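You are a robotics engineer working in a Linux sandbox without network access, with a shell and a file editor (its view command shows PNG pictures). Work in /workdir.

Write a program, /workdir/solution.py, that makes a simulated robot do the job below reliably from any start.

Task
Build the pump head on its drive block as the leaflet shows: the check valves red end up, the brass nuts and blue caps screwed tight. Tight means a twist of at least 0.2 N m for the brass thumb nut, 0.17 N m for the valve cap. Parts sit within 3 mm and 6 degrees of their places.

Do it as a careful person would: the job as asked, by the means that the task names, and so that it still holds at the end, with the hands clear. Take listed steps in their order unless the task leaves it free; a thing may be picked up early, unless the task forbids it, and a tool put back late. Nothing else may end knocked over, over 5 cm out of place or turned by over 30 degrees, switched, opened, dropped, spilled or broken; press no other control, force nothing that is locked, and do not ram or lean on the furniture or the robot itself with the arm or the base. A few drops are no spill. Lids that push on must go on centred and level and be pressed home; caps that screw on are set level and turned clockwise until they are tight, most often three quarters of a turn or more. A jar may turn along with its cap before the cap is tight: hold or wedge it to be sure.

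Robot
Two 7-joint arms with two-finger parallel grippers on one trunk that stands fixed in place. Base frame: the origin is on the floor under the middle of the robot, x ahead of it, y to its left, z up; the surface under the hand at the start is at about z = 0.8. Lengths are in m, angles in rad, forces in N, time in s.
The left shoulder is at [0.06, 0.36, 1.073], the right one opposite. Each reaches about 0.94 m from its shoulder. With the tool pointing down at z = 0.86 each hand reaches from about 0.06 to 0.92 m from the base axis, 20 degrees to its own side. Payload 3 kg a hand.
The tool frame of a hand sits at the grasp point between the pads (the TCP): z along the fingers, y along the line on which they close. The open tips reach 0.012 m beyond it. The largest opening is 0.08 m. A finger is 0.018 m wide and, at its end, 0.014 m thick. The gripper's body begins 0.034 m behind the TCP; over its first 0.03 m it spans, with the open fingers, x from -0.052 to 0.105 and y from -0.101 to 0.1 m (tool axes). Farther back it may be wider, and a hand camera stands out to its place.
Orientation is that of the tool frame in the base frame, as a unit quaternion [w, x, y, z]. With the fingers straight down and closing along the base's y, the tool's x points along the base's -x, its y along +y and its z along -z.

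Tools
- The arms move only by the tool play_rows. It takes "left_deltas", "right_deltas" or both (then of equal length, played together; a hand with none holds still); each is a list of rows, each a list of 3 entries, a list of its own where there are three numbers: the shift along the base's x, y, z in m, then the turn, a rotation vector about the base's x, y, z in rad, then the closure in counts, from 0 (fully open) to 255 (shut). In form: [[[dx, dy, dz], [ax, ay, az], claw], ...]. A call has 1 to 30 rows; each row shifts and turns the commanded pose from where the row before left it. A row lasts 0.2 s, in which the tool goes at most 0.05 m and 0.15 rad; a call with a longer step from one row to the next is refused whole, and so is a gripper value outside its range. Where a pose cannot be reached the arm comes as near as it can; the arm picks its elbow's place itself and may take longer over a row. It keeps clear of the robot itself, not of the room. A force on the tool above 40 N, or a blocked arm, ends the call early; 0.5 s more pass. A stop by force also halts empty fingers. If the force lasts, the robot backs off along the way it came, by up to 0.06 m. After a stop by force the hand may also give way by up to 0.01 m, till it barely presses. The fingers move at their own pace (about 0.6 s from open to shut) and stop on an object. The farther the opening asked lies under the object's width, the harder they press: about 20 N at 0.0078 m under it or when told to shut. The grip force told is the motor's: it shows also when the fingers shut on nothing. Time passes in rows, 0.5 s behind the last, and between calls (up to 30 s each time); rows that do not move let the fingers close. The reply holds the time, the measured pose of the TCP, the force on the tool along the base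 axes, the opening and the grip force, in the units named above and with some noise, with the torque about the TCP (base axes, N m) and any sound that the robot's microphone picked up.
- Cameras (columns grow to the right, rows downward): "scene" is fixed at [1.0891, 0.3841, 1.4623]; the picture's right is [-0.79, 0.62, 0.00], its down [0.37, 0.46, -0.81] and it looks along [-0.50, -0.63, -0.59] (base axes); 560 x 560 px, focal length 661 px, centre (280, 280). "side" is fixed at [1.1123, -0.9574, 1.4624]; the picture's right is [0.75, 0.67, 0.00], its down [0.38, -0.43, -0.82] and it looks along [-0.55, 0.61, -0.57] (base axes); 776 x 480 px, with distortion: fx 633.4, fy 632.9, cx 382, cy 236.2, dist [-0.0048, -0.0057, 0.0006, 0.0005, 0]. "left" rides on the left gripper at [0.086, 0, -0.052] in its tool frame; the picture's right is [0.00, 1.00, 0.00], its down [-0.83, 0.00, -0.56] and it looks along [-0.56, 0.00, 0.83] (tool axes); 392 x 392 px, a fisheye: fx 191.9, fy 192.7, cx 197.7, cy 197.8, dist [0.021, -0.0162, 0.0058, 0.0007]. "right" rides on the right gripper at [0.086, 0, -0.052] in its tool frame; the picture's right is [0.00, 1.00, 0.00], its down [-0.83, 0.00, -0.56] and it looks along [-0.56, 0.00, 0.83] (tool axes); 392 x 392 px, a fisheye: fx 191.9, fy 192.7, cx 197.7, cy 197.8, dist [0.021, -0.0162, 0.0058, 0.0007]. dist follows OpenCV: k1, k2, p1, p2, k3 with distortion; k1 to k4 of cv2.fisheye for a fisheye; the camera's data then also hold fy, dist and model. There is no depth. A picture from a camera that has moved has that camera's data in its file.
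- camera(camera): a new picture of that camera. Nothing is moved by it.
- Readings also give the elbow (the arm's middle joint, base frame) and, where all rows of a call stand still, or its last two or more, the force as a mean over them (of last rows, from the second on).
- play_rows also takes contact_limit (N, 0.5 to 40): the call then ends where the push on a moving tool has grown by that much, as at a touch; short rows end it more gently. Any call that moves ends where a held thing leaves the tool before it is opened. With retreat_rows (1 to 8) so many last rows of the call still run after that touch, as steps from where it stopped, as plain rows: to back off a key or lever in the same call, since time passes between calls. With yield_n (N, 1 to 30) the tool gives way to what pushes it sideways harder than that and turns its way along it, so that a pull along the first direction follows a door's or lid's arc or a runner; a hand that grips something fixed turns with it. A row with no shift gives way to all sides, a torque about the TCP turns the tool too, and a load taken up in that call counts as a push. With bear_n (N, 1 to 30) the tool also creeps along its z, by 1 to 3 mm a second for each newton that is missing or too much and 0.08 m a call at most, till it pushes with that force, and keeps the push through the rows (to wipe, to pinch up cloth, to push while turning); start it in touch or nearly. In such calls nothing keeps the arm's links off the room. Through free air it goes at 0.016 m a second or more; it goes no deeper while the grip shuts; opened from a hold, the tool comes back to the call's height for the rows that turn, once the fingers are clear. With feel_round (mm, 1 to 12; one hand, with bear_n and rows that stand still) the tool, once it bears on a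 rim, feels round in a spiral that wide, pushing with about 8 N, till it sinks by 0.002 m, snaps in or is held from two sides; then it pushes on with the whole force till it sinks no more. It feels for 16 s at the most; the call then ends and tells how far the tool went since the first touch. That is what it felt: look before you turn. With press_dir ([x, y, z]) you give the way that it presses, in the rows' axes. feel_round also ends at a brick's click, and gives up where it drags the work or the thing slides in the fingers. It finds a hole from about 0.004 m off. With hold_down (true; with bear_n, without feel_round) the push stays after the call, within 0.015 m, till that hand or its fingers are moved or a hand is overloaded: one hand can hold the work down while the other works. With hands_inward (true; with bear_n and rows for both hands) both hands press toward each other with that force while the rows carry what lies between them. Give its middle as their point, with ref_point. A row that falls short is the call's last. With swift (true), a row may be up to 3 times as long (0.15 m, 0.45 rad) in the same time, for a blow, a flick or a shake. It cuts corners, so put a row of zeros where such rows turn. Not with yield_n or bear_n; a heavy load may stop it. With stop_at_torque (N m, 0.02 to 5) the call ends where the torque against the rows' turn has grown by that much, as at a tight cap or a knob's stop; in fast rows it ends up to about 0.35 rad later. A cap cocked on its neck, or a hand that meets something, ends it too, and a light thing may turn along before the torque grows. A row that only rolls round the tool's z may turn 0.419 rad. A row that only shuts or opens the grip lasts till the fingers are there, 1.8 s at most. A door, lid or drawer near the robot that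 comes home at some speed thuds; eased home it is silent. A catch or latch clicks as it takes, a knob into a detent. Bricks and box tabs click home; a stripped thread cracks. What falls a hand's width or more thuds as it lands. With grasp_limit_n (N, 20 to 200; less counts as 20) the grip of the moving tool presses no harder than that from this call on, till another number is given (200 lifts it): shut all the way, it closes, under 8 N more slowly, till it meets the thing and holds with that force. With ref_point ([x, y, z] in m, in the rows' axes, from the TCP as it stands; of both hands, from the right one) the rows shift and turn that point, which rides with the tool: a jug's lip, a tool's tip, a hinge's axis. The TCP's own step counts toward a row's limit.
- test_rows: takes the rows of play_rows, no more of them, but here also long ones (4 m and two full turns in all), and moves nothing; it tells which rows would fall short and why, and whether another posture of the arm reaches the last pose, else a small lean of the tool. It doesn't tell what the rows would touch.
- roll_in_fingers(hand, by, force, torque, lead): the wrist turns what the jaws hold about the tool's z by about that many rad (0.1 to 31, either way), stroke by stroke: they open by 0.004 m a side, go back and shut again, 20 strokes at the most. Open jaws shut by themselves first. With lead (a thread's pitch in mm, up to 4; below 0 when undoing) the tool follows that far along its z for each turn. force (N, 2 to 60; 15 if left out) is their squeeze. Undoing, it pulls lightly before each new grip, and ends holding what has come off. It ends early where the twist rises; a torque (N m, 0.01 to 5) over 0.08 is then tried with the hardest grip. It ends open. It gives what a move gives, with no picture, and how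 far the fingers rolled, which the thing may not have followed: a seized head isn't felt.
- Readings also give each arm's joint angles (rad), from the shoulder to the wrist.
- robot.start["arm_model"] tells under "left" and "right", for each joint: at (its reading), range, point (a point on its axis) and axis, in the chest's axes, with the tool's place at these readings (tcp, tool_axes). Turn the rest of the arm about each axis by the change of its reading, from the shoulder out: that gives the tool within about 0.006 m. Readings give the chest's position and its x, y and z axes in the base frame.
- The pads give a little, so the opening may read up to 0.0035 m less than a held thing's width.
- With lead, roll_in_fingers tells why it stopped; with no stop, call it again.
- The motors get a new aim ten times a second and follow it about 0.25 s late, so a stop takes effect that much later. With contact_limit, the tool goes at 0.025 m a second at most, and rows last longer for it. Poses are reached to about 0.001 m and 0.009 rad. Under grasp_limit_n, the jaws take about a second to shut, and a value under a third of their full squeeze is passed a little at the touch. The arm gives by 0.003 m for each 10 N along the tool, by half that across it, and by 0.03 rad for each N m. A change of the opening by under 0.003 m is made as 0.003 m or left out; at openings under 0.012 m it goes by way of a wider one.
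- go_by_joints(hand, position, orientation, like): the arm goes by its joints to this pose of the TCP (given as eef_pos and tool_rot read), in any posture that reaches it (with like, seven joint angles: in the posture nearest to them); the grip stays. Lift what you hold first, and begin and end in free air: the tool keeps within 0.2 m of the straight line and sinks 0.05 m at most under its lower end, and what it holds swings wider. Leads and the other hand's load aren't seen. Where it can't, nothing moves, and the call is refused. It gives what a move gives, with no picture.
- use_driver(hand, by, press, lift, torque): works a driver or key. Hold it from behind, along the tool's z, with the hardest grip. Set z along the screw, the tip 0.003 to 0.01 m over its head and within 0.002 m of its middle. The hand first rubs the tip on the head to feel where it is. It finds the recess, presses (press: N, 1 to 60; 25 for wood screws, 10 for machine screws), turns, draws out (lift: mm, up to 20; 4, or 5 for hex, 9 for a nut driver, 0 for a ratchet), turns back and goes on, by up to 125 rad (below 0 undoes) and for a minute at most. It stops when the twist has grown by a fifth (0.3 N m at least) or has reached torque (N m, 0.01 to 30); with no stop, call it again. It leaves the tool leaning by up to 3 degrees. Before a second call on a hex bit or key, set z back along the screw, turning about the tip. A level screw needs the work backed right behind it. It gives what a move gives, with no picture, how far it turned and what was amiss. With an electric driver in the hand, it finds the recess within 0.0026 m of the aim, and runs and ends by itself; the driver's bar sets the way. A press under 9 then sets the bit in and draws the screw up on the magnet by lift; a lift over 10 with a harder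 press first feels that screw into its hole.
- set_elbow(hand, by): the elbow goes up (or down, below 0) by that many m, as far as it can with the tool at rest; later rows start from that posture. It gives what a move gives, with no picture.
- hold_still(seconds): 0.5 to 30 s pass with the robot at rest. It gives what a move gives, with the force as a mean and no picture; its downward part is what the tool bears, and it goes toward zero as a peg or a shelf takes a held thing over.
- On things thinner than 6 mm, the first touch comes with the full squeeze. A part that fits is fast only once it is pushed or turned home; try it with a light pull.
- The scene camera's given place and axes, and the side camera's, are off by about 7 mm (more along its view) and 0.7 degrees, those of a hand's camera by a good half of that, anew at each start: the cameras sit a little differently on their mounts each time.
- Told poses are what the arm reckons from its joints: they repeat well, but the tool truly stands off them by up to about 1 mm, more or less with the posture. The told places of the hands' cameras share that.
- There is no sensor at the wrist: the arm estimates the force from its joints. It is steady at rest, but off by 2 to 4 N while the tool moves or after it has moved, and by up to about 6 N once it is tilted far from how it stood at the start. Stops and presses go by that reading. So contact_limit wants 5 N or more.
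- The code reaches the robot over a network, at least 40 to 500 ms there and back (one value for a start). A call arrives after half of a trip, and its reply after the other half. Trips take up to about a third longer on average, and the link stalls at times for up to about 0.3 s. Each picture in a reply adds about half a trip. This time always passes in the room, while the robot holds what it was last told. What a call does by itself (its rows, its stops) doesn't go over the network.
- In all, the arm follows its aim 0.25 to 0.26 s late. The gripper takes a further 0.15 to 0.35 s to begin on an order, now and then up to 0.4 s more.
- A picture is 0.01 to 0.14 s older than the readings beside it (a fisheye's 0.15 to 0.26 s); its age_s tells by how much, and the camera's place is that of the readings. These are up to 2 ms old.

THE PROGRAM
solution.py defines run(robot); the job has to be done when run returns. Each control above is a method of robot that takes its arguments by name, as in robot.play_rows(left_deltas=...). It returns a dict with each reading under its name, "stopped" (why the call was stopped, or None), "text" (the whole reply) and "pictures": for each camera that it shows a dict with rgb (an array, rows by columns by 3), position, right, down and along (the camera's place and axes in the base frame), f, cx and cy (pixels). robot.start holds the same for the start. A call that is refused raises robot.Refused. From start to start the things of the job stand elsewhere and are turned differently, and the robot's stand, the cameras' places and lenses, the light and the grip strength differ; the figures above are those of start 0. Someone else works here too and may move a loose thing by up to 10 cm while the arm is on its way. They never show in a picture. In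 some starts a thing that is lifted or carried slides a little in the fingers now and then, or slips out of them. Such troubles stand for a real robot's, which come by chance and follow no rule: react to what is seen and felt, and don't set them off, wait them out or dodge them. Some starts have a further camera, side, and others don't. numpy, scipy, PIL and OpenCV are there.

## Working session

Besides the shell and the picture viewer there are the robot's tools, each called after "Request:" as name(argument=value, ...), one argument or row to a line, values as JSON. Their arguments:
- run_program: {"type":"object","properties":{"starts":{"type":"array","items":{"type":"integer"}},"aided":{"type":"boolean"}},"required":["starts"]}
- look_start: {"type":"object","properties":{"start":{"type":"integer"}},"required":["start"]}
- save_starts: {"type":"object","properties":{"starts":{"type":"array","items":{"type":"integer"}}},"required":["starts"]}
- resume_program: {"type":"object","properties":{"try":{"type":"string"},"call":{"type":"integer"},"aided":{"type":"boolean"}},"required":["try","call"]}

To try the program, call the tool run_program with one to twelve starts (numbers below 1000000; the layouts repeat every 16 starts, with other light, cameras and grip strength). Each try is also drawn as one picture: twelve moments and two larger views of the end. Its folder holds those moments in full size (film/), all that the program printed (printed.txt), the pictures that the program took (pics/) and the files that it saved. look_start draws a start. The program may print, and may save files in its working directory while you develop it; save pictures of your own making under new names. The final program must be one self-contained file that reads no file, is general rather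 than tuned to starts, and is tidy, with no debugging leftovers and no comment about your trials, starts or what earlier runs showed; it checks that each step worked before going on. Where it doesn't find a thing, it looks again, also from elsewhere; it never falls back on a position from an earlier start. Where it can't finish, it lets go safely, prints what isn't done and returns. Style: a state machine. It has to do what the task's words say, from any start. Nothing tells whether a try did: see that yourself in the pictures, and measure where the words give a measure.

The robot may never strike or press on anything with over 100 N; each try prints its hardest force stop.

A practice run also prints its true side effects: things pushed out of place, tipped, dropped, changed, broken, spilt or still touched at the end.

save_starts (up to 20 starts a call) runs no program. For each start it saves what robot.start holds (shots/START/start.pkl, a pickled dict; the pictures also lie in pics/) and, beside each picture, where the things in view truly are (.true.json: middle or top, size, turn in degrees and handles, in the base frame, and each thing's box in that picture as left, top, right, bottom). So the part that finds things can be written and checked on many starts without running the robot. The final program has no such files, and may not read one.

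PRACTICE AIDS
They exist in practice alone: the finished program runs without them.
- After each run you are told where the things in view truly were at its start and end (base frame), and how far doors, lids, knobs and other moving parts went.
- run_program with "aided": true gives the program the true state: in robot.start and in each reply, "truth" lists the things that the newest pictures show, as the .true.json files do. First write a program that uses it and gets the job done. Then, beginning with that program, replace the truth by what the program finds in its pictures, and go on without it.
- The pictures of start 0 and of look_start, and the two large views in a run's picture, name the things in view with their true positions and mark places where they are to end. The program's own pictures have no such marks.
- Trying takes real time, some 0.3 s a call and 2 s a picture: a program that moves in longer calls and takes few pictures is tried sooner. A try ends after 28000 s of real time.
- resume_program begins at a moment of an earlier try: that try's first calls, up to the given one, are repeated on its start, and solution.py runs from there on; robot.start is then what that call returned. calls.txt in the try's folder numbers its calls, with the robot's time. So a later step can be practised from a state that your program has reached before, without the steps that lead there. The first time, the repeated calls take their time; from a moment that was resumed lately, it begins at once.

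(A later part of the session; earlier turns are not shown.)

```bash
cd /workdir && cat src/00_head.py src/10_shapes.py
```

```text
"""Builds the pump head on its drive block, in the order of the leaflet.

The hand cameras find the parts by their colours and outlines, and are calibrated on the
drive block.  A state machine then takes each part through the same stages: locate it, bring
it within easy reach if need be, pick it, fit it, and check the result.
Lengths are in metres, angles in radians, poses are 4 x 4 matrices in the base frame.
"""
import copy
import functools
import itertools
import math
from collections import namedtuple

import cv2
import numpy as np
from scipy.spatial import KDTree
from scipy.spatial.transform import Rotation

BENCH = 0.8
UP = np.array([0.0, 0.0, 1.0])
BOTH = (-1, 1)


class Trouble(Exception):
    """A step did not go as planned."""


# ---------------------------------------------------------------------------- geometry

def frame(shift=(0, 0, 0), turn=(0, 0, 0)):
    pose = np.eye(4)
    pose[:3, :3] = Rotation.from_rotvec(turn).as_matrix()
    pose[:3, 3] = shift
    return pose


def upright(x, y, z, yaw=0.0):
    return frame((x, y, z), (0, 0, yaw))


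def inverse(pose):
    return np.linalg.inv(pose)


def apply(pose, points):
    return np.asarray(points) @ pose[:3, :3].T + pose[:3, 3]


def nudged(pose, shift=(0, 0, 0), turn=(0, 0, 0), about=None):
    """The pose turned about a point (its own origin if none) and shifted, in base axes."""
    about = pose[:3, 3] if about is None else about
    return frame(about + np.asarray(shift), turn) @ frame(-about) @ pose


def turn_between(a, b):
    return Rotation.from_matrix(b[:3, :3] @ a[:3, :3].T).as_rotvec()


def yaw_of(pose):
    return math.atan2(pose[1, 0], pose[0, 0])


def wrap(angle):
    return (angle + math.pi) % math.tau - math.pi


def norm(vectors):
    return np.linalg.norm(vectors, axis=-1)


def unit(vectors):
    return vectors / (norm(vectors)[..., None] + 1e-12)


def grid_of(*axes):
    return np.array(list(itertools.product(*axes)))


def bearing(start, end):
    return math.atan2(end[1] - start[1], end[0] - start[0])


def heading(angle):
    return np.stack([np.cos(angle), np.sin(angle), np.zeros_like(angle, dtype=float)], -1)


# ---------------------------------------------------------------------------- shapes

def ring(radius, z, pitch):
    """Points on a circle, with their tangents and outward normals."""
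    count = max(12, round(math.tau * radius / pitch))
    out = heading(np.arange(count) * math.tau / count)
    return radius * out + z * UP, np.cross(UP, out), out


def segment(a, b, out, pitch):
    """Points on a line, with their tangents and outward normals."""
    count = max(2, round(norm(b - a) / pitch))
    along = (np.arange(count)[:, None] + 0.5) / count
    return a + along * (b - a), np.tile(unit(b - a), (count, 1)), np.tile(out, (count, 1))


def slab(start, step, low, high):
    """Where start + t * step enters and leaves the interval from low to high."""
    step = np.where(np.abs(step) < 1e-9, 1e-9, step)
    a, b = (low - start) / step, (high - start) / step
    return np.minimum(a, b), np.maximum(a, b)


class Solid:
    """A piece of a shape.  `edges` show well from above; `low_edges` show from the side or below."""
    dark = False

    def __init__(self, edges, low_edges, place):
        self.edges, self.low_edges, self.place = edges.split(), low_edges.split(), place

    def shown(self, from_above):
        return self.edges if from_above else self.edges + self.low_edges


class Box(Solid):
    """A box on the z axis of its place."""

    def __init__(self, length, width, z0, z1, edges="", low_edges="", place=np.eye(4), pitch=0.004):
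        super().__init__(edges, low_edges, place)
        self.low = np.array([-length / 2, -width / 2, z0])
        self.high = np.array([length / 2, width / 2, z1])
        self.pitch = pitch

    def outline(self, eye, from_above):
        edges = self.shown(from_above)
        for out in heading(np.arange(4) * math.pi / 2):
            along = np.cross(UP, out)
            middle, half = out * self.high, along * abs(along @ self.high)
            for name, z in (("top", self.high[2]), ("foot", self.low[2])):
                if name in edges:
                    start, end = (middle + sign * (half - 0.005 * along) + z * UP for sign in BOTH)
                    yield segment(start, end, out, self.pitch)
            if "side" in edges:
                corner = middle + half
                yield segment(corner + self.low * UP, corner + self.high * UP, unit(out + along), self.pitch)

    def hides(self, points, eye, grown):
        enter, leave = slab(points, eye - points, self.low - grown, self.high + grown)
        return np.maximum(enter.max(1), 0) < np.minimum(leave.min(1), 1)

    def cloud(self):
        counts = np.ceil((self.high - self.low) / (2 * self.pitch)).astype(int) + 1
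        grid = grid_of(*map(np.linspace, self.low, self.high, counts))
        return grid[(np.isclose(grid, self.low) | np.isclose(grid, self.high)).any(1)]


class Rod(Solid):
    """A cylinder along the z axis of its place."""

    def __init__(self, x, radius, z0, z1, edges="", low_edges="", turn=(0, 0, 0), z=0.0):
        super().__init__(edges, low_edges, frame((x, 0, z), turn))
        self.radius, self.z0, self.z1 = radius, z0, z1

    def outline(self, eye, from_above):
        edges = self.shown(from_above)
        if "top" in edges:
            yield ring(self.radius, self.z1, 0.002)
        if "foot" in edges:
            yield ring(self.radius, self.z0, 0.002)
        away = math.hypot(eye[0], eye[1])
        if "side" in edges and away > 2 * self.radius:
            for sign in BOTH:
                out = heading(math.atan2(eye[1], eye[0]) + sign * math.acos(self.radius / away))
                foot = out * self.radius
                yield segment(foot + self.z0 * UP, foot + self.z1 * UP, out, 0.003)

    def hides(self, points, eye, grown):
        step = eye - points
        enter, leave = slab(points[:, 2], step[:, 2], self.z0 - grown, self.z1 + grown)
        a = (step[:, :2] ** 2).sum(1) + 1e-12
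        b = (step[:, :2] * points[:, :2]).sum(1) / a
        root = b * b - ((points[:, :2] ** 2).sum(1) - (self.radius + grown) ** 2) / a
        half = np.sqrt(np.maximum(root, 0))
        enter = np.maximum(np.maximum(enter, -b - half), 0)
        return (root > 0) & (enter < np.minimum(np.minimum(leave, half - b), 1))

    def cloud(self):
        levels = np.linspace(self.z0, self.z1, math.ceil((self.z1 - self.z0) / 0.008) + 1)
        return np.vstack([ring(self.radius, z, 0.005)[0] for z in levels])


class Hole:
    """The dark mouth of a bore in a face that looks up (or down)."""
    dark = True

    def __init__(self, x, radius, z, facing=1):
        self.radius, self.facing, self.place = radius, facing, frame((x, 0, z))

    def outline(self, eye, _from_above):
        if self.facing * unit(eye)[2] > 0.35:
            yield ring(self.radius, 0.0, 0.0015)


class Shape:
    """A kind of thing: its solids and holes, the colour of its `painted` solids, and the tilts
    (about its x axis) in which it can come to rest after a fall."""

    def __init__(self, name, solids, holes=(), colour=None, painted=None, is_round=False, tilts=()):
        self.name, self.solids, self.holes = name, list(solids), list(holes)
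        self.colour, self.is_round, self.tilts = colour, is_round, (0.0, *tilts)
        self.painted = self.solids if painted is None else [self.solids[i] for i in painted]
        self.cloud = np.vstack([apply(s.place, s.cloud()) for s in self.solids])
        self.low, self.high = self.cloud.min(0), self.cloud.max(0)
        self.middle = (self.low + self.high) / 2
        self.radius = norm(self.cloud - self.middle).max()
        self.height = self.high[2]

    def hides(self, points, eye, grown, solids=None):
        hidden = np.zeros(len(points), bool)
        for solid in self.solids if solids is None else solids:
            into = inverse(solid.place)
            hidden |= solid.hides(apply(into, points), apply(into, eye), grown)
        return hidden

    def outline(self, eye):
        """Edge points seen from `eye`, their tangents and normals, and which rim a hole."""
        found, from_above = [], unit(eye - self.middle)[2] > 0.4
        for piece in self.solids + self.holes:
            turn = piece.place[:3, :3].T
            for points, along, out in piece.outline(apply(inverse(piece.place), eye), from_above):
                found.append((apply(piece.place, points), along @ turn, out @ turn,
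                              np.full(len(points), piece.dark)))
        columns = [np.concatenate(column) for column in zip(*found)]
        shown = ~self.hides(columns[0], eye, -0.0003)
        return [column[shown] for column in columns]

    def laid(self, tilt):
        """The pose at a tilt, with its middle over the origin and its lowest point at no height."""
        pose = frame(turn=(tilt, 0, 0))
        return nudged(pose, -np.append(apply(pose, self.middle)[:2], apply(pose, self.cloud)[:, 2].min()))


BORE_X, STUD_X = 0.025, 0.068
LYING, OVERTURNED = math.pi / 2, math.pi
BLOCK = Shape(
    "drive block",
    [Box(0.2, 0.11, 0, 0.012, "top"), Box(0.16, 0.046, 0.012, 0.05, "top")]
    + [Rod(s * STUD_X, 0.0029, 0.05, 0.105, "side") for s in BOTH],
    [Hole(s * BORE_X, 0.0077, 0.05) for s in BOTH], "green", [0])
PISTON = Shape(
    "piston",
    [Rod(0, 0.0068, 0, 0.036, "top side", "foot"), Rod(0, 0.0025, 0.036, 0.066, "top side")],
    colour="cream", painted=[1], is_round=True, tilts=(LYING, LYING - 0.25, LYING + 0.25))
PLATE = Shape(
    "wash plate", [Box(0.156, 0.032, 0, 0.018, "top", "foot side")],
    [Hole(s * x, r, 0.018) for s in BOTH for x, r in ((STUD_X, 0.0034), (BORE_X, 0.003))],
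    "tan", tilts=(LYING,))
SEAL = Shape(
    "piston seal", [Rod(0, 0.0069, 0, 0.0088, "top foot side")],
    [Hole(0, 0.0028, 0.0088), Hole(0, 0.0028, 0, -1)], "orange", is_round=True, tilts=(LYING,))
HEAD = Shape(
    "pump head",
    [Box(0.156, 0.032, 0, 0.028, "top", "foot side")]
    + [Rod(s * BORE_X, 0.0079, 0.028, 0.042, "top side") for s in BOTH],
    [Hole(s * x, r, z) for s in BOTH
     for x, r, z in ((STUD_X, 0.0034, 0.028), (BORE_X, 0.0053, 0.0417))], tilts=(LYING,))
NUT = Shape(
    "brass thumb nut",
    [Rod(0, 0.0128, 0.005, 0.017, "top side", "foot"), Rod(0, 0.008, 0, 0.005, "", "foot side")],
    [Hole(0, 0.0033, 0.017), Hole(0, 0.0033, 0, -1)], "brass",
    is_round=True, tilts=(0.8, LYING, OVERTURNED))
VALVE = Shape(
    "check valve",
    [Rod(0, 0.0049, 0.016, 0.024, "top foot side"), Rod(0, 0.0049, 0, 0.016, "side", "foot")],
    colour="red", painted=[0], is_round=True, tilts=(LYING, OVERTURNED))
CAP = Shape(
    "valve cap", [Rod(0, 0.0113, 0, 0.026, "top foot side")],
    [Hole(0, 0.0031, 0.0255), Hole(0, 0.009, 0, -1)], "blue", is_round=True, tilts=(LYING, OVERTURNED))
LINK = Shape(
    "link capillary",
    [Rod(s * BORE_X, 0.0065, 0.008, 0.024, "top foot side") for s in BOTH]
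    + [Rod(s * BORE_X, 0.0027, 0, 0.008, "", "foot side") for s in BOTH]
    + [Rod(s * BORE_X, 0.0015, 0.024, 0.04, "", "side") for s in BOTH]
    + [Rod(0, 0.0015, -0.019, 0.019, "side", turn=(0, math.pi / 2, 0), z=0.0452)],
    colour="tan", painted=[0, 1], tilts=(LYING,))
PISTON_HOLDER = Shape(
    "piston holder", [Box(0.189, 0.04, 0, 0.02, "top")],
    [Hole(x, 0.0033, 0.02) for x in (0.025, 0.075)], "white")
VALVE_HOLDER = Shape(
    "valve holder", [Box(0.075, 0.036, 0, 0.015, "top")],
    [Hole(s * 0.02, 0.0056, 0.015) for s in BOTH], "white")
LEAFLET = Shape(
    "leaflet",
    [Box(0.42, 0.298, -0.002, 0, "top", "", frame((0, -0.0215, 0.1345), (math.pi / 3, 0, 0)), 0.008),
     Box(0.42, 0.19, 0, 0.003, "top", pitch=0.01),
     Box(0.26, 0.08, 0, 0.15, place=frame((0, 0.04, 0)), pitch=0.01)],
    colour="white", painted=[0])


class Thing:
    """One thing on the bench, in a hand or on the block."""

    def __init__(self, shape, pose):
        self.shape, self.pose = shape, pose
        self.doubtful = self.held = self.fitted = self.fast = False

    @property
    def middle(self):
        return apply(self.pose, self.shape.middle)

    @property
    def floor(self):
        return self.cloud()[:, 2].min()

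    @property
    def tilt(self):
        return math.acos(np.clip(self.pose[2, 2], -1, 1))

    def cloud(self):
        return apply(self.pose, self.shape.cloud)

    def resting(self, tilt, floor=BENCH):
        """The same thing where it is, turned the shortest way to a tilt and set on a floor."""
        hinge = np.cross(UP, self.pose[:3, 2])
        yaw = math.atan2(hinge[1], hinge[0]) if norm(hinge) > 0.4 else yaw_of(self.pose)
        return Thing(self.shape, upright(*self.middle[:2], floor, yaw) @ self.shape.laid(tilt))

    def contains(self, points):
        local = apply(inverse(self.pose), points)
        return self.shape.hides(local, local + 0.0001, 0.0)

    def hides(self, points, eye, grown=0.0005):
        sight = unit(points - eye)
        if norm(np.cross(sight, self.middle - eye)).min(initial=1.0) > self.shape.radius:
            return np.zeros(len(points), bool)
        into = inverse(self.pose)
        return self.shape.hides(apply(into, points), apply(into, eye), grown)
```

```bash
cd /workdir && cat src/20_view.py src/30_find.py
```

```text
# ---------------------------------------------------------------------------- pictures

CAMERA_AT = np.array([0.0865, 0.0, -0.052])
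CAMERA_SLANT = 0.597


def finger_boxes(opening):
    """The fingers in the tool frame, as (low corner, high corner)."""
    boxes = []
    for sign in BOTH:
        for wide, inner, outer, z0, z1 in ((0.0092, 0, 0.014, -0.012, 0.012),
                                           (0.0115, 0.003, 0.021, -0.018, -0.008),
                                           (0.0115, 0.003, 0.028, -0.034, -0.018)):
            y0, y1 = sorted(sign * (opening / 2 + y) for y in (inner, outer))
            boxes.append((np.array([-wide, y0, z0]), np.array([wide, y1, z1])))
    return boxes


PALM = (np.array([-0.032, -0.102, -0.1]), np.array([0.032, 0.102, -0.034]))
PALM_SPOTS = np.array([(0.028, y, z) for y in np.linspace(-0.012, 0.012, 9) for z in (-0.052, -0.058)])
# The hue of each paint and its latitude, in degrees, and the chroma from which it counts.
PAINTS = {"red": (2, 8, 22), "orange": (18, 7, 30), "brass": (43, 7, 35), "tan": (37, 9, 14),
          "cream": (40, 20, 6), "green": (107, 25, 6), "blue": (-136, 20, 22)}


def sample(image, pixels, order=cv2.INTER_LINEAR):
    """The image's values at any array of pixel places."""
    flat = pixels.reshape(-1, 2).astype(np.float32)
    padded = np.zeros((max(1, math.ceil(len(flat) / 512)) * 512, 2), np.float32)
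    padded[:len(flat)] = flat
    values = cv2.remap(image, padded.reshape(-1, 512, 2), None, order,
                       borderMode=cv2.BORDER_REPLICATE)
    values = values.reshape(len(padded), -1)[:len(flat)]
    return values.reshape(pixels.shape[:-1] + image.shape[2:])


class Mount:
    """How a hand camera truly sits, against its told place: shift and turn in its own axes."""

    def __init__(self):
        self.error = np.zeros(6)
        self.pose = np.eye(4)
        self.told, self.count = np.eye(4), 0

    def remember(self, told):
        """Averages the camera's told place in the tool frame, for the readings are noisy."""
        self.count += 1
        self.told = nudged(self.told, (told - self.told)[:3, 3] / self.count,
                           turn_between(self.told, told) / self.count)

    def correct(self, step):
        self.error = self.error + step
        self.pose = frame(self.error[:3], self.error[3:])


class Picture:
    """Pixels, with their colours balanced on the white palm of the hand, and maps made of them."""

    def __init__(self, rgb, palm):
        self.pixels = np.ascontiguousarray(np.asarray(rgb)[..., :3], np.uint8)
        white = np.median(sample(self.pixels, palm), 0) + 1
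        self.brightness = white.mean()
        self.gains = (self.brightness / white).astype(np.float32)

    def slopes(self):
        smooth = cv2.GaussianBlur(self.pixels * self.gains, (0, 0), 0.6)
        return [cv2.Scharr(smooth, -1, *way, scale=1 / 32) for way in ((1, 0), (0, 1))]

    @functools.lru_cache(maxsize=40)
    def map(self, kind):
        """The likeness to a paint or, for "edges", the products of the slopes."""
        red, green, blue = cv2.split(self.pixels * self.gains)
        if kind == "edges":
            gx, gy = self.slopes()
            values = cv2.merge([(a * b).sum(-1) for a, b in ((gx, gx), (gx, gy), (gy, gy))])
        elif kind == "white":
            light = cv2.morphologyEx(green, cv2.MORPH_CLOSE, np.ones((5, 5)))
            values = np.clip((light / self.brightness - 0.45) / 0.25, 0, 1)
        else:
            hue, latitude, least = PAINTS[kind]
            chroma = red - (green + blue) / 2 + 0.866j * (green - blue)
            off = np.angle(chroma * np.exp(-1j * math.radians(hue)), deg=True) / latitude
            power = np.abs(chroma) ** 2
            values = np.exp(-0.5 * off ** 2) * power / (power + least ** 2)
        return cv2.GaussianBlur(values.astype(np.float32), (0, 0), 0.7)

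    def edge_choices(self, pixels, normals, dark, reach):
        """Edges across each normal, within `reach` pixels: their offsets and their merits."""
        steps = np.arange(-math.ceil(2 * reach) - 1, math.ceil(2 * reach) + 2) / 2
        places = pixels[:, None] + steps[:, None] * normals[:, None]
        gx, gy = (sample(slope, places, cv2.INTER_CUBIC) for slope in self.slopes())
        nx, ny = normals[:, 0, None, None], normals[:, 1, None, None]
        across = gx * nx + gy * ny
        strength = norm(across)
        before, here, after = strength[:, :-2], strength[:, 1:-1], strength[:, 2:]
        peak = (here > before) & (here >= after)
        peak &= ~dark[:, None] | (across.sum(-1)[:, 1:-1] > 0)
        offsets = steps[1:-1] + peak * 0.25 * (after - before) / np.maximum(
            2 * here - before - after, 1e-6)
        clean = np.maximum(here - 1.2 * norm(gx * ny - gy * nx)[:, 1:-1] - 2.0, 0)
        return offsets, peak * clean / (clean + 8.0)


class View:
    """A picture of a hand camera, with the hand's state and its load when it was taken."""

    def __init__(self, shot, mount, tool, opening, load=None):
        left, _, right = np.linalg.svd(np.array([shot[k] for k in ("right", "down", "along")]).T)
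        self.told = frame(shot["position"])
        self.told[:3, :3] = left @ right
        mount.remember(inverse(tool) @ self.told)
        self.mount, self.tool, self.opening = mount, self.told @ inverse(mount.told), opening
        self.load = copy.copy(load)
        self.focal = np.array([shot["f"], shot["fy"]])
        self.centre = np.array([shot["cx"], shot["cy"]])
        self.lens = np.append(np.asarray(shot["dist"])[3::-1], 1.0)
        self.picture = Picture(shot["rgb"], self.project(apply(self.tool, PALM_SPOTS)))

    @property
    def pose(self):
        return self.told @ self.mount.pose

    @property
    def eye(self):
        return self.pose[:3, 3]

    def in_hand(self):
        """The same view with the tool frame for its world, to look at the load."""
        view = copy.copy(self)
        view.told, view.tool, view.load = inverse(self.tool) @ self.told, np.eye(4), None
        return view

    def project(self, points):
        local = apply(inverse(self.pose), points)
        aside = np.hypot(local[..., 0], local[..., 1]) + 1e-12
        angle = np.arctan2(aside, local[..., 2])
        scale = angle * np.polyval(self.lens, angle * angle) / aside
        return local[..., :2] * scale[..., None] * self.focal + self.centre

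    def shows(self, points, margin=3.0):
        """Which points lie in the picture and are not behind the hand or its load."""
        pixels = self.project(points)
        last = np.array(self.picture.pixels.shape[1::-1]) - 1 - margin
        shown = ((pixels > margin) & (pixels < last)).all(1)
        shown &= norm((pixels - self.centre) / self.focal) < 1.04 - margin / self.focal[0]
        into = inverse(self.tool)
        local, eye = apply(into, points[shown]), apply(into, self.eye)
        free = np.ones(len(local), bool)
        for low, high in finger_boxes(self.opening + 0.002) + [PALM]:
            enter, leave = slab(local, eye - local, low - 0.001, high + 0.001)
            free &= np.maximum(enter.max(1), 0) >= np.minimum(leave.min(1), 1)
        if self.load:
            free &= ~self.load.hides(points[shown], self.eye)
        shown[shown] = free
        return shown


# ---------------------------------------------------------------------------- fitting outlines

ON_BENCH = np.array([0.01, 0.01, 0.0004, 0.002, 0.002, 0.2])
TUMBLED = np.array([0.01, 0.01, 0.002, 0.08, 0.08, 0.2])
MOUNT_SPREAD = np.array([0.004] * 3 + [0.007] * 3)
ARM_SPREAD = np.array([0.0002] * 3 + [0.0007] * 3)
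PIXEL_NOISE = 0.6


def in_sight(points, view, blockers, owner):
    """Which points of a thing show in a view, with no other thing before them."""
    shown = view.shows(points)
    for other in blockers:
        if other is not owner:
            shown &= ~other.hides(points, view.eye)
    return shown


class Match:
    """A thing's outline in one view, with the picture's edges near it."""

    def __init__(self, thing, view, blockers, reach):
        eye = view.eye
        points, along, out, dark = thing.shape.outline(apply(inverse(thing.pose), eye))
        points = apply(thing.pose, points)
        shown = in_sight(points, view, blockers, thing)
        points, self.dark, turn = points[shown], dark[shown], thing.pose[:3, :3].T
        self.pixels = view.project(points)
        slope = (view.project(points[:, None] + 1e-5 * np.eye(3)) - self.pixels[:, None]) / 1e-5
        tangent = np.einsum("ni,nij->nj", along[shown] @ turn, slope)
        normals = unit(tangent[:, ::-1] * [1, -1])
        gain = np.einsum("nij,nj->ni", slope, normals)
        sign = np.where((gain * (out[shown] @ turn)).sum(1) < 0, -1.0, 1.0)[:, None]
        normals, gain = normals * sign, gain * sign
        self.offsets, self.merits = view.picture.edge_choices(self.pixels, normals, self.dark, reach)
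        self.by_thing = np.hstack([gain, np.cross(points - thing.middle, gain)])
        axes = view.pose[:3, :3]
        self.by_camera = -np.hstack([gain @ axes, np.cross(points - eye, gain) @ axes])

    def pull(self, moved, blur):
        """Where the edges draw each point, once it has moved so far, and how firmly."""
        near = self.merits * np.exp(-0.5 * ((self.offsets - moved[:, None]) / blur) ** 2)
        total = near.sum(1) + 1e-9
        return (near * self.offsets).sum(1) / total, total / (total + 0.15)


def fit(things, views, spread=ON_BENCH, reach=5.0, blockers=(), calibrate=False, axes=None):
    """Moves the things till their outlines lie on the edges in the views.

    `spread` tells how far each may plausibly shift and turn, along `axes` (the base's if none).
    With `calibrate` the cameras' mounts are corrected along with them.
    """
    axes = np.kron(np.eye(2), np.eye(3) if axes is None else axes)
    mounts = list(dict.fromkeys(view.mount for view in views)) if calibrate else []
    owners = list(things) + mounts + (list(views) if len(views) > 1 else [])
    slot = {owner: np.arange(6) + 6 * i for i, owner in enumerate(owners)}
    stiffness = np.diag(np.tile(ARM_SPREAD ** -2.0, len(owners)))
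    so_far = np.zeros(6 * len(owners))
    for thing in things:
        stiffness[np.ix_(slot[thing], slot[thing])] = axes @ np.diag(spread ** -2.0) @ axes.T
    for mount in mounts:
        stiffness[slot[mount], slot[mount]] = MOUNT_SPREAD ** -2.0
        so_far[slot[mount]] = mount.error
    for span in (reach, max(2.5, reach / 2), 2.0):
        terms = []
        for thing, view in itertools.product(things, views):
            match = Match(thing, view, blockers, span)
            cameras = [owner for owner in (view.mount, view) if owner in slot]
            terms.append((match, np.concatenate([slot[o] for o in [thing] + cameras]),
                          np.hstack([match.by_thing] + [match.by_camera] * len(cameras))))
        step = np.zeros(len(so_far))
        for blur in np.geomspace(0.6 * span, 0.7, 7):
            normal, force = stiffness.copy(), -stiffness @ so_far
            for match, columns, rows in terms:
                target, weight = match.pull(rows @ step[columns], blur)
                weighted = rows.T * weight / PIXEL_NOISE ** 2
                normal[np.ix_(columns, columns)] += weighted @ rows
                force[columns] += weighted @ target
            step = np.linalg.solve(normal, force)
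        for thing in things:
            move = step[slot[thing]]
            thing.pose = nudged(thing.pose, move[:3], move[3:], thing.middle)
        for mount in mounts:
            mount.correct(step[slot[mount]])
        for owner in list(things) + mounts:
            so_far[slot[owner]] += step[slot[owner]]


def support(thing, views, blockers=()):
    """The share of the thing's outline that lies on edges in the views (0 if it hardly shows)."""
    found = []
    for view in views:
        match = Match(thing, view, blockers, 2.0)
        found.append(match.pull(np.zeros(len(match.pixels)), 0.7)[1])
    found = np.concatenate(found) if found else []
    return float(np.mean(found)) if len(found) >= 8 else 0.0


# ---------------------------------------------------------------------------- finding things

CELL = 0.002
LEVEL = 0.006
WORK_AREA = (np.array([0.24, -0.8]), np.array([1.12, 0.8]))
Mark = namedtuple("Mark", "kind points weights")
Find = namedtuple("Find", "merit thing")


class Chart:
    """Maps of an area from above, at any height over a floor, fused from several views."""
    MESH = 8

    def __init__(self, views, area, blockers=(), floor=BENCH):
        low, high = area
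        self.views, self.low, self.blockers, self.floor = views, low, blockers, floor
        self.size = np.ceil((high - low) / CELL / self.MESH).astype(int)
        knots = np.moveaxis(np.indices(self.size), 0, -1) * self.MESH + (self.MESH - 1) / 2
        self.knots = low + knots * CELL
        self.layers = {}

    def sightings(self, height):
        """For each view: the window that it covers, the pixel of each cell there, and its weight."""
        points = np.dstack([self.knots, np.full(self.size, self.floor + height)]).reshape(-1, 3)
        for view in self.views:
            away = norm(points - view.eye)
            weight = (view.eye[2] - self.floor - height) / away ** 3 * view.shows(points) * (away < 0.62)
            for blocker in self.blockers:
                weight[blocker.hides(points, view.eye, 0.006)] = 0
            weight = np.maximum(weight, 0).reshape(self.size).astype(np.float32)
            x, y, wide, high = cv2.boundingRect((weight > 0).astype(np.uint8))
            if wide:
                window = np.s_[y:y + high, x:x + wide]
                pixels = view.project(points.reshape(*self.size, 3)[window]).astype(np.float32)
                yield (view, np.s_[y * self.MESH:(y + high) * self.MESH, x * self.MESH:(x + wide) * self.MESH],
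                       *(cv2.resize(a, None, fx=self.MESH, fy=self.MESH) for a in (pixels, weight[window])))

    def layer(self, kind, level, stride):
        """The likeness to a paint, or the edges as complex numbers at twice their normal's angle."""
        if (kind, level, stride) not in self.layers:
            total = np.zeros(self.size * self.MESH, np.complex64 if kind == "edges" else np.float32)
            weights = np.full(total.shape, 0.5, np.float32)
            for view, window, pixels, weight in self.sightings(level * LEVEL):
                values = cv2.remap(view.picture.map(kind), pixels, None, cv2.INTER_LINEAR)
                if kind == "edges":
                    uu, uv, vv = cv2.split(values)
                    by_x, by_y = np.gradient(pixels, axis=(0, 1))
                    u, v = np.moveaxis(by_x + 1j * by_y, -1, 0)
                    field = uu * u * u + 2 * uv * u * v + vv * v * v
                    values = field / (np.abs(field) + 1e-6) * (uu + vv) / (uu + vv + 60)
                total[window] += weight * values
                weights[window] += weight
            rows, columns = self.size * self.MESH // stride
            cells = (total / weights)[:rows * stride, :columns * stride]
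            self.layers[kind, level, stride] = cells.reshape(rows, stride, columns, stride).mean((1, 3))
        return self.layers[kind, level, stride]

    def peaks(self, marks, turns, stride, count):
        """The places and turns in which marks agree best with the maps, as (score, x, y, turn)."""
        border = math.ceil(max(norm(mark.points[:, :2]).max() for mark in marks) / CELL / stride)
        rows, columns = self.size * self.MESH // stride
        padded = {}

        def shifted(kind, point):
            key = kind, round(point[2] / LEVEL)
            if key not in padded:
                padded[key] = np.pad(self.layer(*key, stride), border)
            i, j = np.rint(point[:2] / CELL / stride).astype(int) + border
            return padded[key][i:i + rows, j:j + columns]

        best, best_turn = np.zeros((2, rows, columns), np.float32)
        for turn in turns:
            score = np.zeros((rows, columns), np.float32)
            for kind, points, weights in marks:
                weights = np.conj(weights * np.exp(2j * turn)) if kind == "edges" else weights
                for point, weight in zip(apply(upright(0, 0, 0, turn), points), weights.tolist()):
                    score += (weight * shifted(kind, point)).real
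            best_turn[score > best] = turn
            best = np.maximum(best, score)
        tops = np.argwhere((best == cv2.dilate(best, np.ones((9, 9)))) & (best > 0.15))
        tops = sorted(tops, key=lambda top: -best[tuple(top)])[:count]
        return [(best[tuple(top)], *(self.low + (top * stride + (stride - 1) / 2) * CELL),
                 best_turn[tuple(top)]) for top in tops]


def thinned(points, most=60):
    return points[np.unique(np.linspace(0, len(points) - 1, most).astype(int))]


def edge_mark(shape, rest):
    """The level outlines of a shape in a resting pose, as they show from above."""
    points, along, _, _ = shape.outline(apply(inverse(rest), apply(rest, shape.middle) + UP))
    along = along @ rest[:3, :3].T
    kept = thinned(np.flatnonzero(np.abs(along[:, 2]) < 0.3), 90)
    return Mark("edges", apply(rest, points[kept]), -(along[kept] @ [1, 1j, 0]) ** 2 / len(kept))


def top_of(solids, pose):
    return max(apply(pose @ solid.place, solid.cloud())[:, 2].max() for solid in solids)


def shows_paint(shape, pose):
    """Whether a shape has a colour to go by.  A standing piston shows too little of its own."""
    return shape.colour is not None and (shape is not PISTON or pose[2, 2] < 0.8)


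def paint_mark(shape, pose):
    """Points within the paint of a shape, as it shows from above, and points close around it."""
    if shape is LEAFLET:
        sheet = grid_of(np.linspace(-0.23, 0.23, 11), (-0.13, -0.1, -0.06, 0, 0.08), [0])
        ahead = np.linspace((-0.19, -0.115, 0), (0.19, -0.115, 0), 9)
        local = np.vstack([apply(shape.painted[0].place, sheet), ahead])
        points, within = apply(pose, local), (np.abs(local[:, 0]) < 0.2) & (local[:, 2] > 0)
    else:
        top, middle = top_of(shape.painted, pose), apply(pose, shape.middle)
        steps = np.arange(-shape.radius - 0.008, shape.radius + 0.008, 0.0015)
        points = grid_of(middle[0] + steps, middle[1] + steps, [middle[2] - shape.radius])
        local, eye = apply(inverse(pose), points), apply(inverse(pose), middle + 100 * UP)
        within, close, about = (shape.hides(local, eye, grown, shape.painted)
                                for grown in (-0.001, 0.003, 0.006))
        covers = [solid for solid in shape.solids if top_of([solid], pose) > top + 0.02]
        within &= ~shape.hides(local, eye, 0.0, covers)
        kept = np.append(thinned(np.flatnonzero(within), 40),
                         thinned(np.flatnonzero(about & ~close), 30))
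        points, within = points[kept], within[kept]
        points[:, 2] = top - 0.004
    return Mark(shape.colour, points, np.where(within, 1 / within.sum(), -0.7 / (~within).sum()))


def best_views(thing, views, blockers):
    """The views that show a thing from nearest by."""
    points = thinned(thing.cloud(), 20)
    worth = {view: in_sight(points, view, blockers, thing).mean() / norm(thing.middle - view.eye)
             for view in views}
    best = sorted(views, key=worth.get, reverse=True)[:8 if thing.shape is LEAFLET else 4]
    return [view for view in best if worth[view] > 0]


def paint_share(thing, views, blockers):
    """How well a thing's place in the views has its colour, against its surroundings."""
    kind, points, signs = paint_mark(thing.shape, thing.pose)
    total, weights = np.zeros(len(points)), np.full(len(points), 0.3)
    for view in views:
        weight = in_sight(points, view, blockers, thing) / norm(points - view.eye) ** 2
        total += weight * sample(view.picture.map(kind), view.project(points))
        weights += weight
    within = signs > 0
    seen = (weights[within] > 1).mean()
    return max(0.0, total / weights @ np.where(within, signs / max(seen, 0.25), signs))


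def rating(thing, views, blockers):
    """From 0 to 1, how well the views show a thing at its pose, by its outline and its colour."""
    edges = support(thing, views, blockers)
    if not shows_paint(thing.shape, thing.pose):
        return edges
    return (edges ** 2 * paint_share(thing, views, blockers)) ** (1 / 3)


def levelled(thing, pose):
    """The pose, slid and turned on its support to where the thing has been measured."""
    middle = apply(pose, thing.shape.middle)
    return nudged(pose, (thing.middle - middle) * [1, 1, 0], turn_between(pose, thing.pose) * UP, middle)


def try_guess(shape, pose, views, blockers, spread=ON_BENCH, reach=4.0):
    """Refines a guess at a thing's pose on the views, and rates it."""
    thing = Thing(shape, pose)
    views = best_views(thing, views, blockers)
    if views:
        fit([thing], views, spread, reach, blockers)
    if not views or abs((thing.middle - apply(pose, shape.middle))[2]) > 0.0003 + 5 * spread[2]:
        return Find(0.0, thing)
    return Find(rating(thing, views, blockers), thing)


def refined(guess, chart, reach):
    """The find that comes of a guess, at rest on the chart's floor unless it leans on something."""
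    standing = abs(guess.pose[2, 2]) > 0.99
    merit, thing = try_guess(guess.shape, guess.pose, chart.views, chart.blockers,
                             ON_BENCH if standing else TUMBLED, reach)
    if standing:
        return Find(merit, Thing(guess.shape, levelled(thing, guess.pose)))
    gap = thing.floor - chart.floor
    if abs(thing.tilt - LYING) < 0.08 and abs(gap) < 0.0025:
        return Find(merit, thing.resting(LYING, chart.floor))
    return Find(merit * (gap > -0.0025), thing.resting(thing.tilt, chart.floor + max(gap, 0.0)))


def spot(shape, chart, count, tilt=0.0, reach=4.0, admit=lambda thing: True):
    """The likeliest places of a shape at a tilt on the chart's floor, each refined and rated."""
    standing = tilt in (0.0, OVERTURNED)
    rest = shape.laid(tilt) if tilt else np.eye(4)
    marks = [edge_mark(shape, rest)] + ([paint_mark(shape, rest)] if shows_paint(shape, rest) else [])
    extent = norm(marks[0].points[:, :2]).max()
    stride = 1 + int(extent / 0.06)
    circle = math.pi if standing and shape is not LEAFLET else math.tau
    steps = 1 if standing and shape.is_round else math.ceil(circle * extent / (1.5 * stride * CELL))
    peaks = ((score, upright(x, y, chart.floor, turn))
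             for score, x, y, turn in chart.peaks(marks, np.arange(steps) * circle / steps, stride, 8 * count))
    finds = []
    for score, place in itertools.islice((peak for peak in peaks if admit(Thing(shape, peak[1] @ rest))), count):
        for about in (0,) if standing else (0, math.pi):
            merit, thing = refined(Thing(shape, place @ upright(0, 0, 0, about) @ rest), chart, reach)
            if admit(thing):
                finds.append(Find((merit ** 3 * score / len(marks)) ** 0.25, thing))
    return finds


def ranked(finds):
    return sorted(finds, key=lambda find: -find.merit)
```

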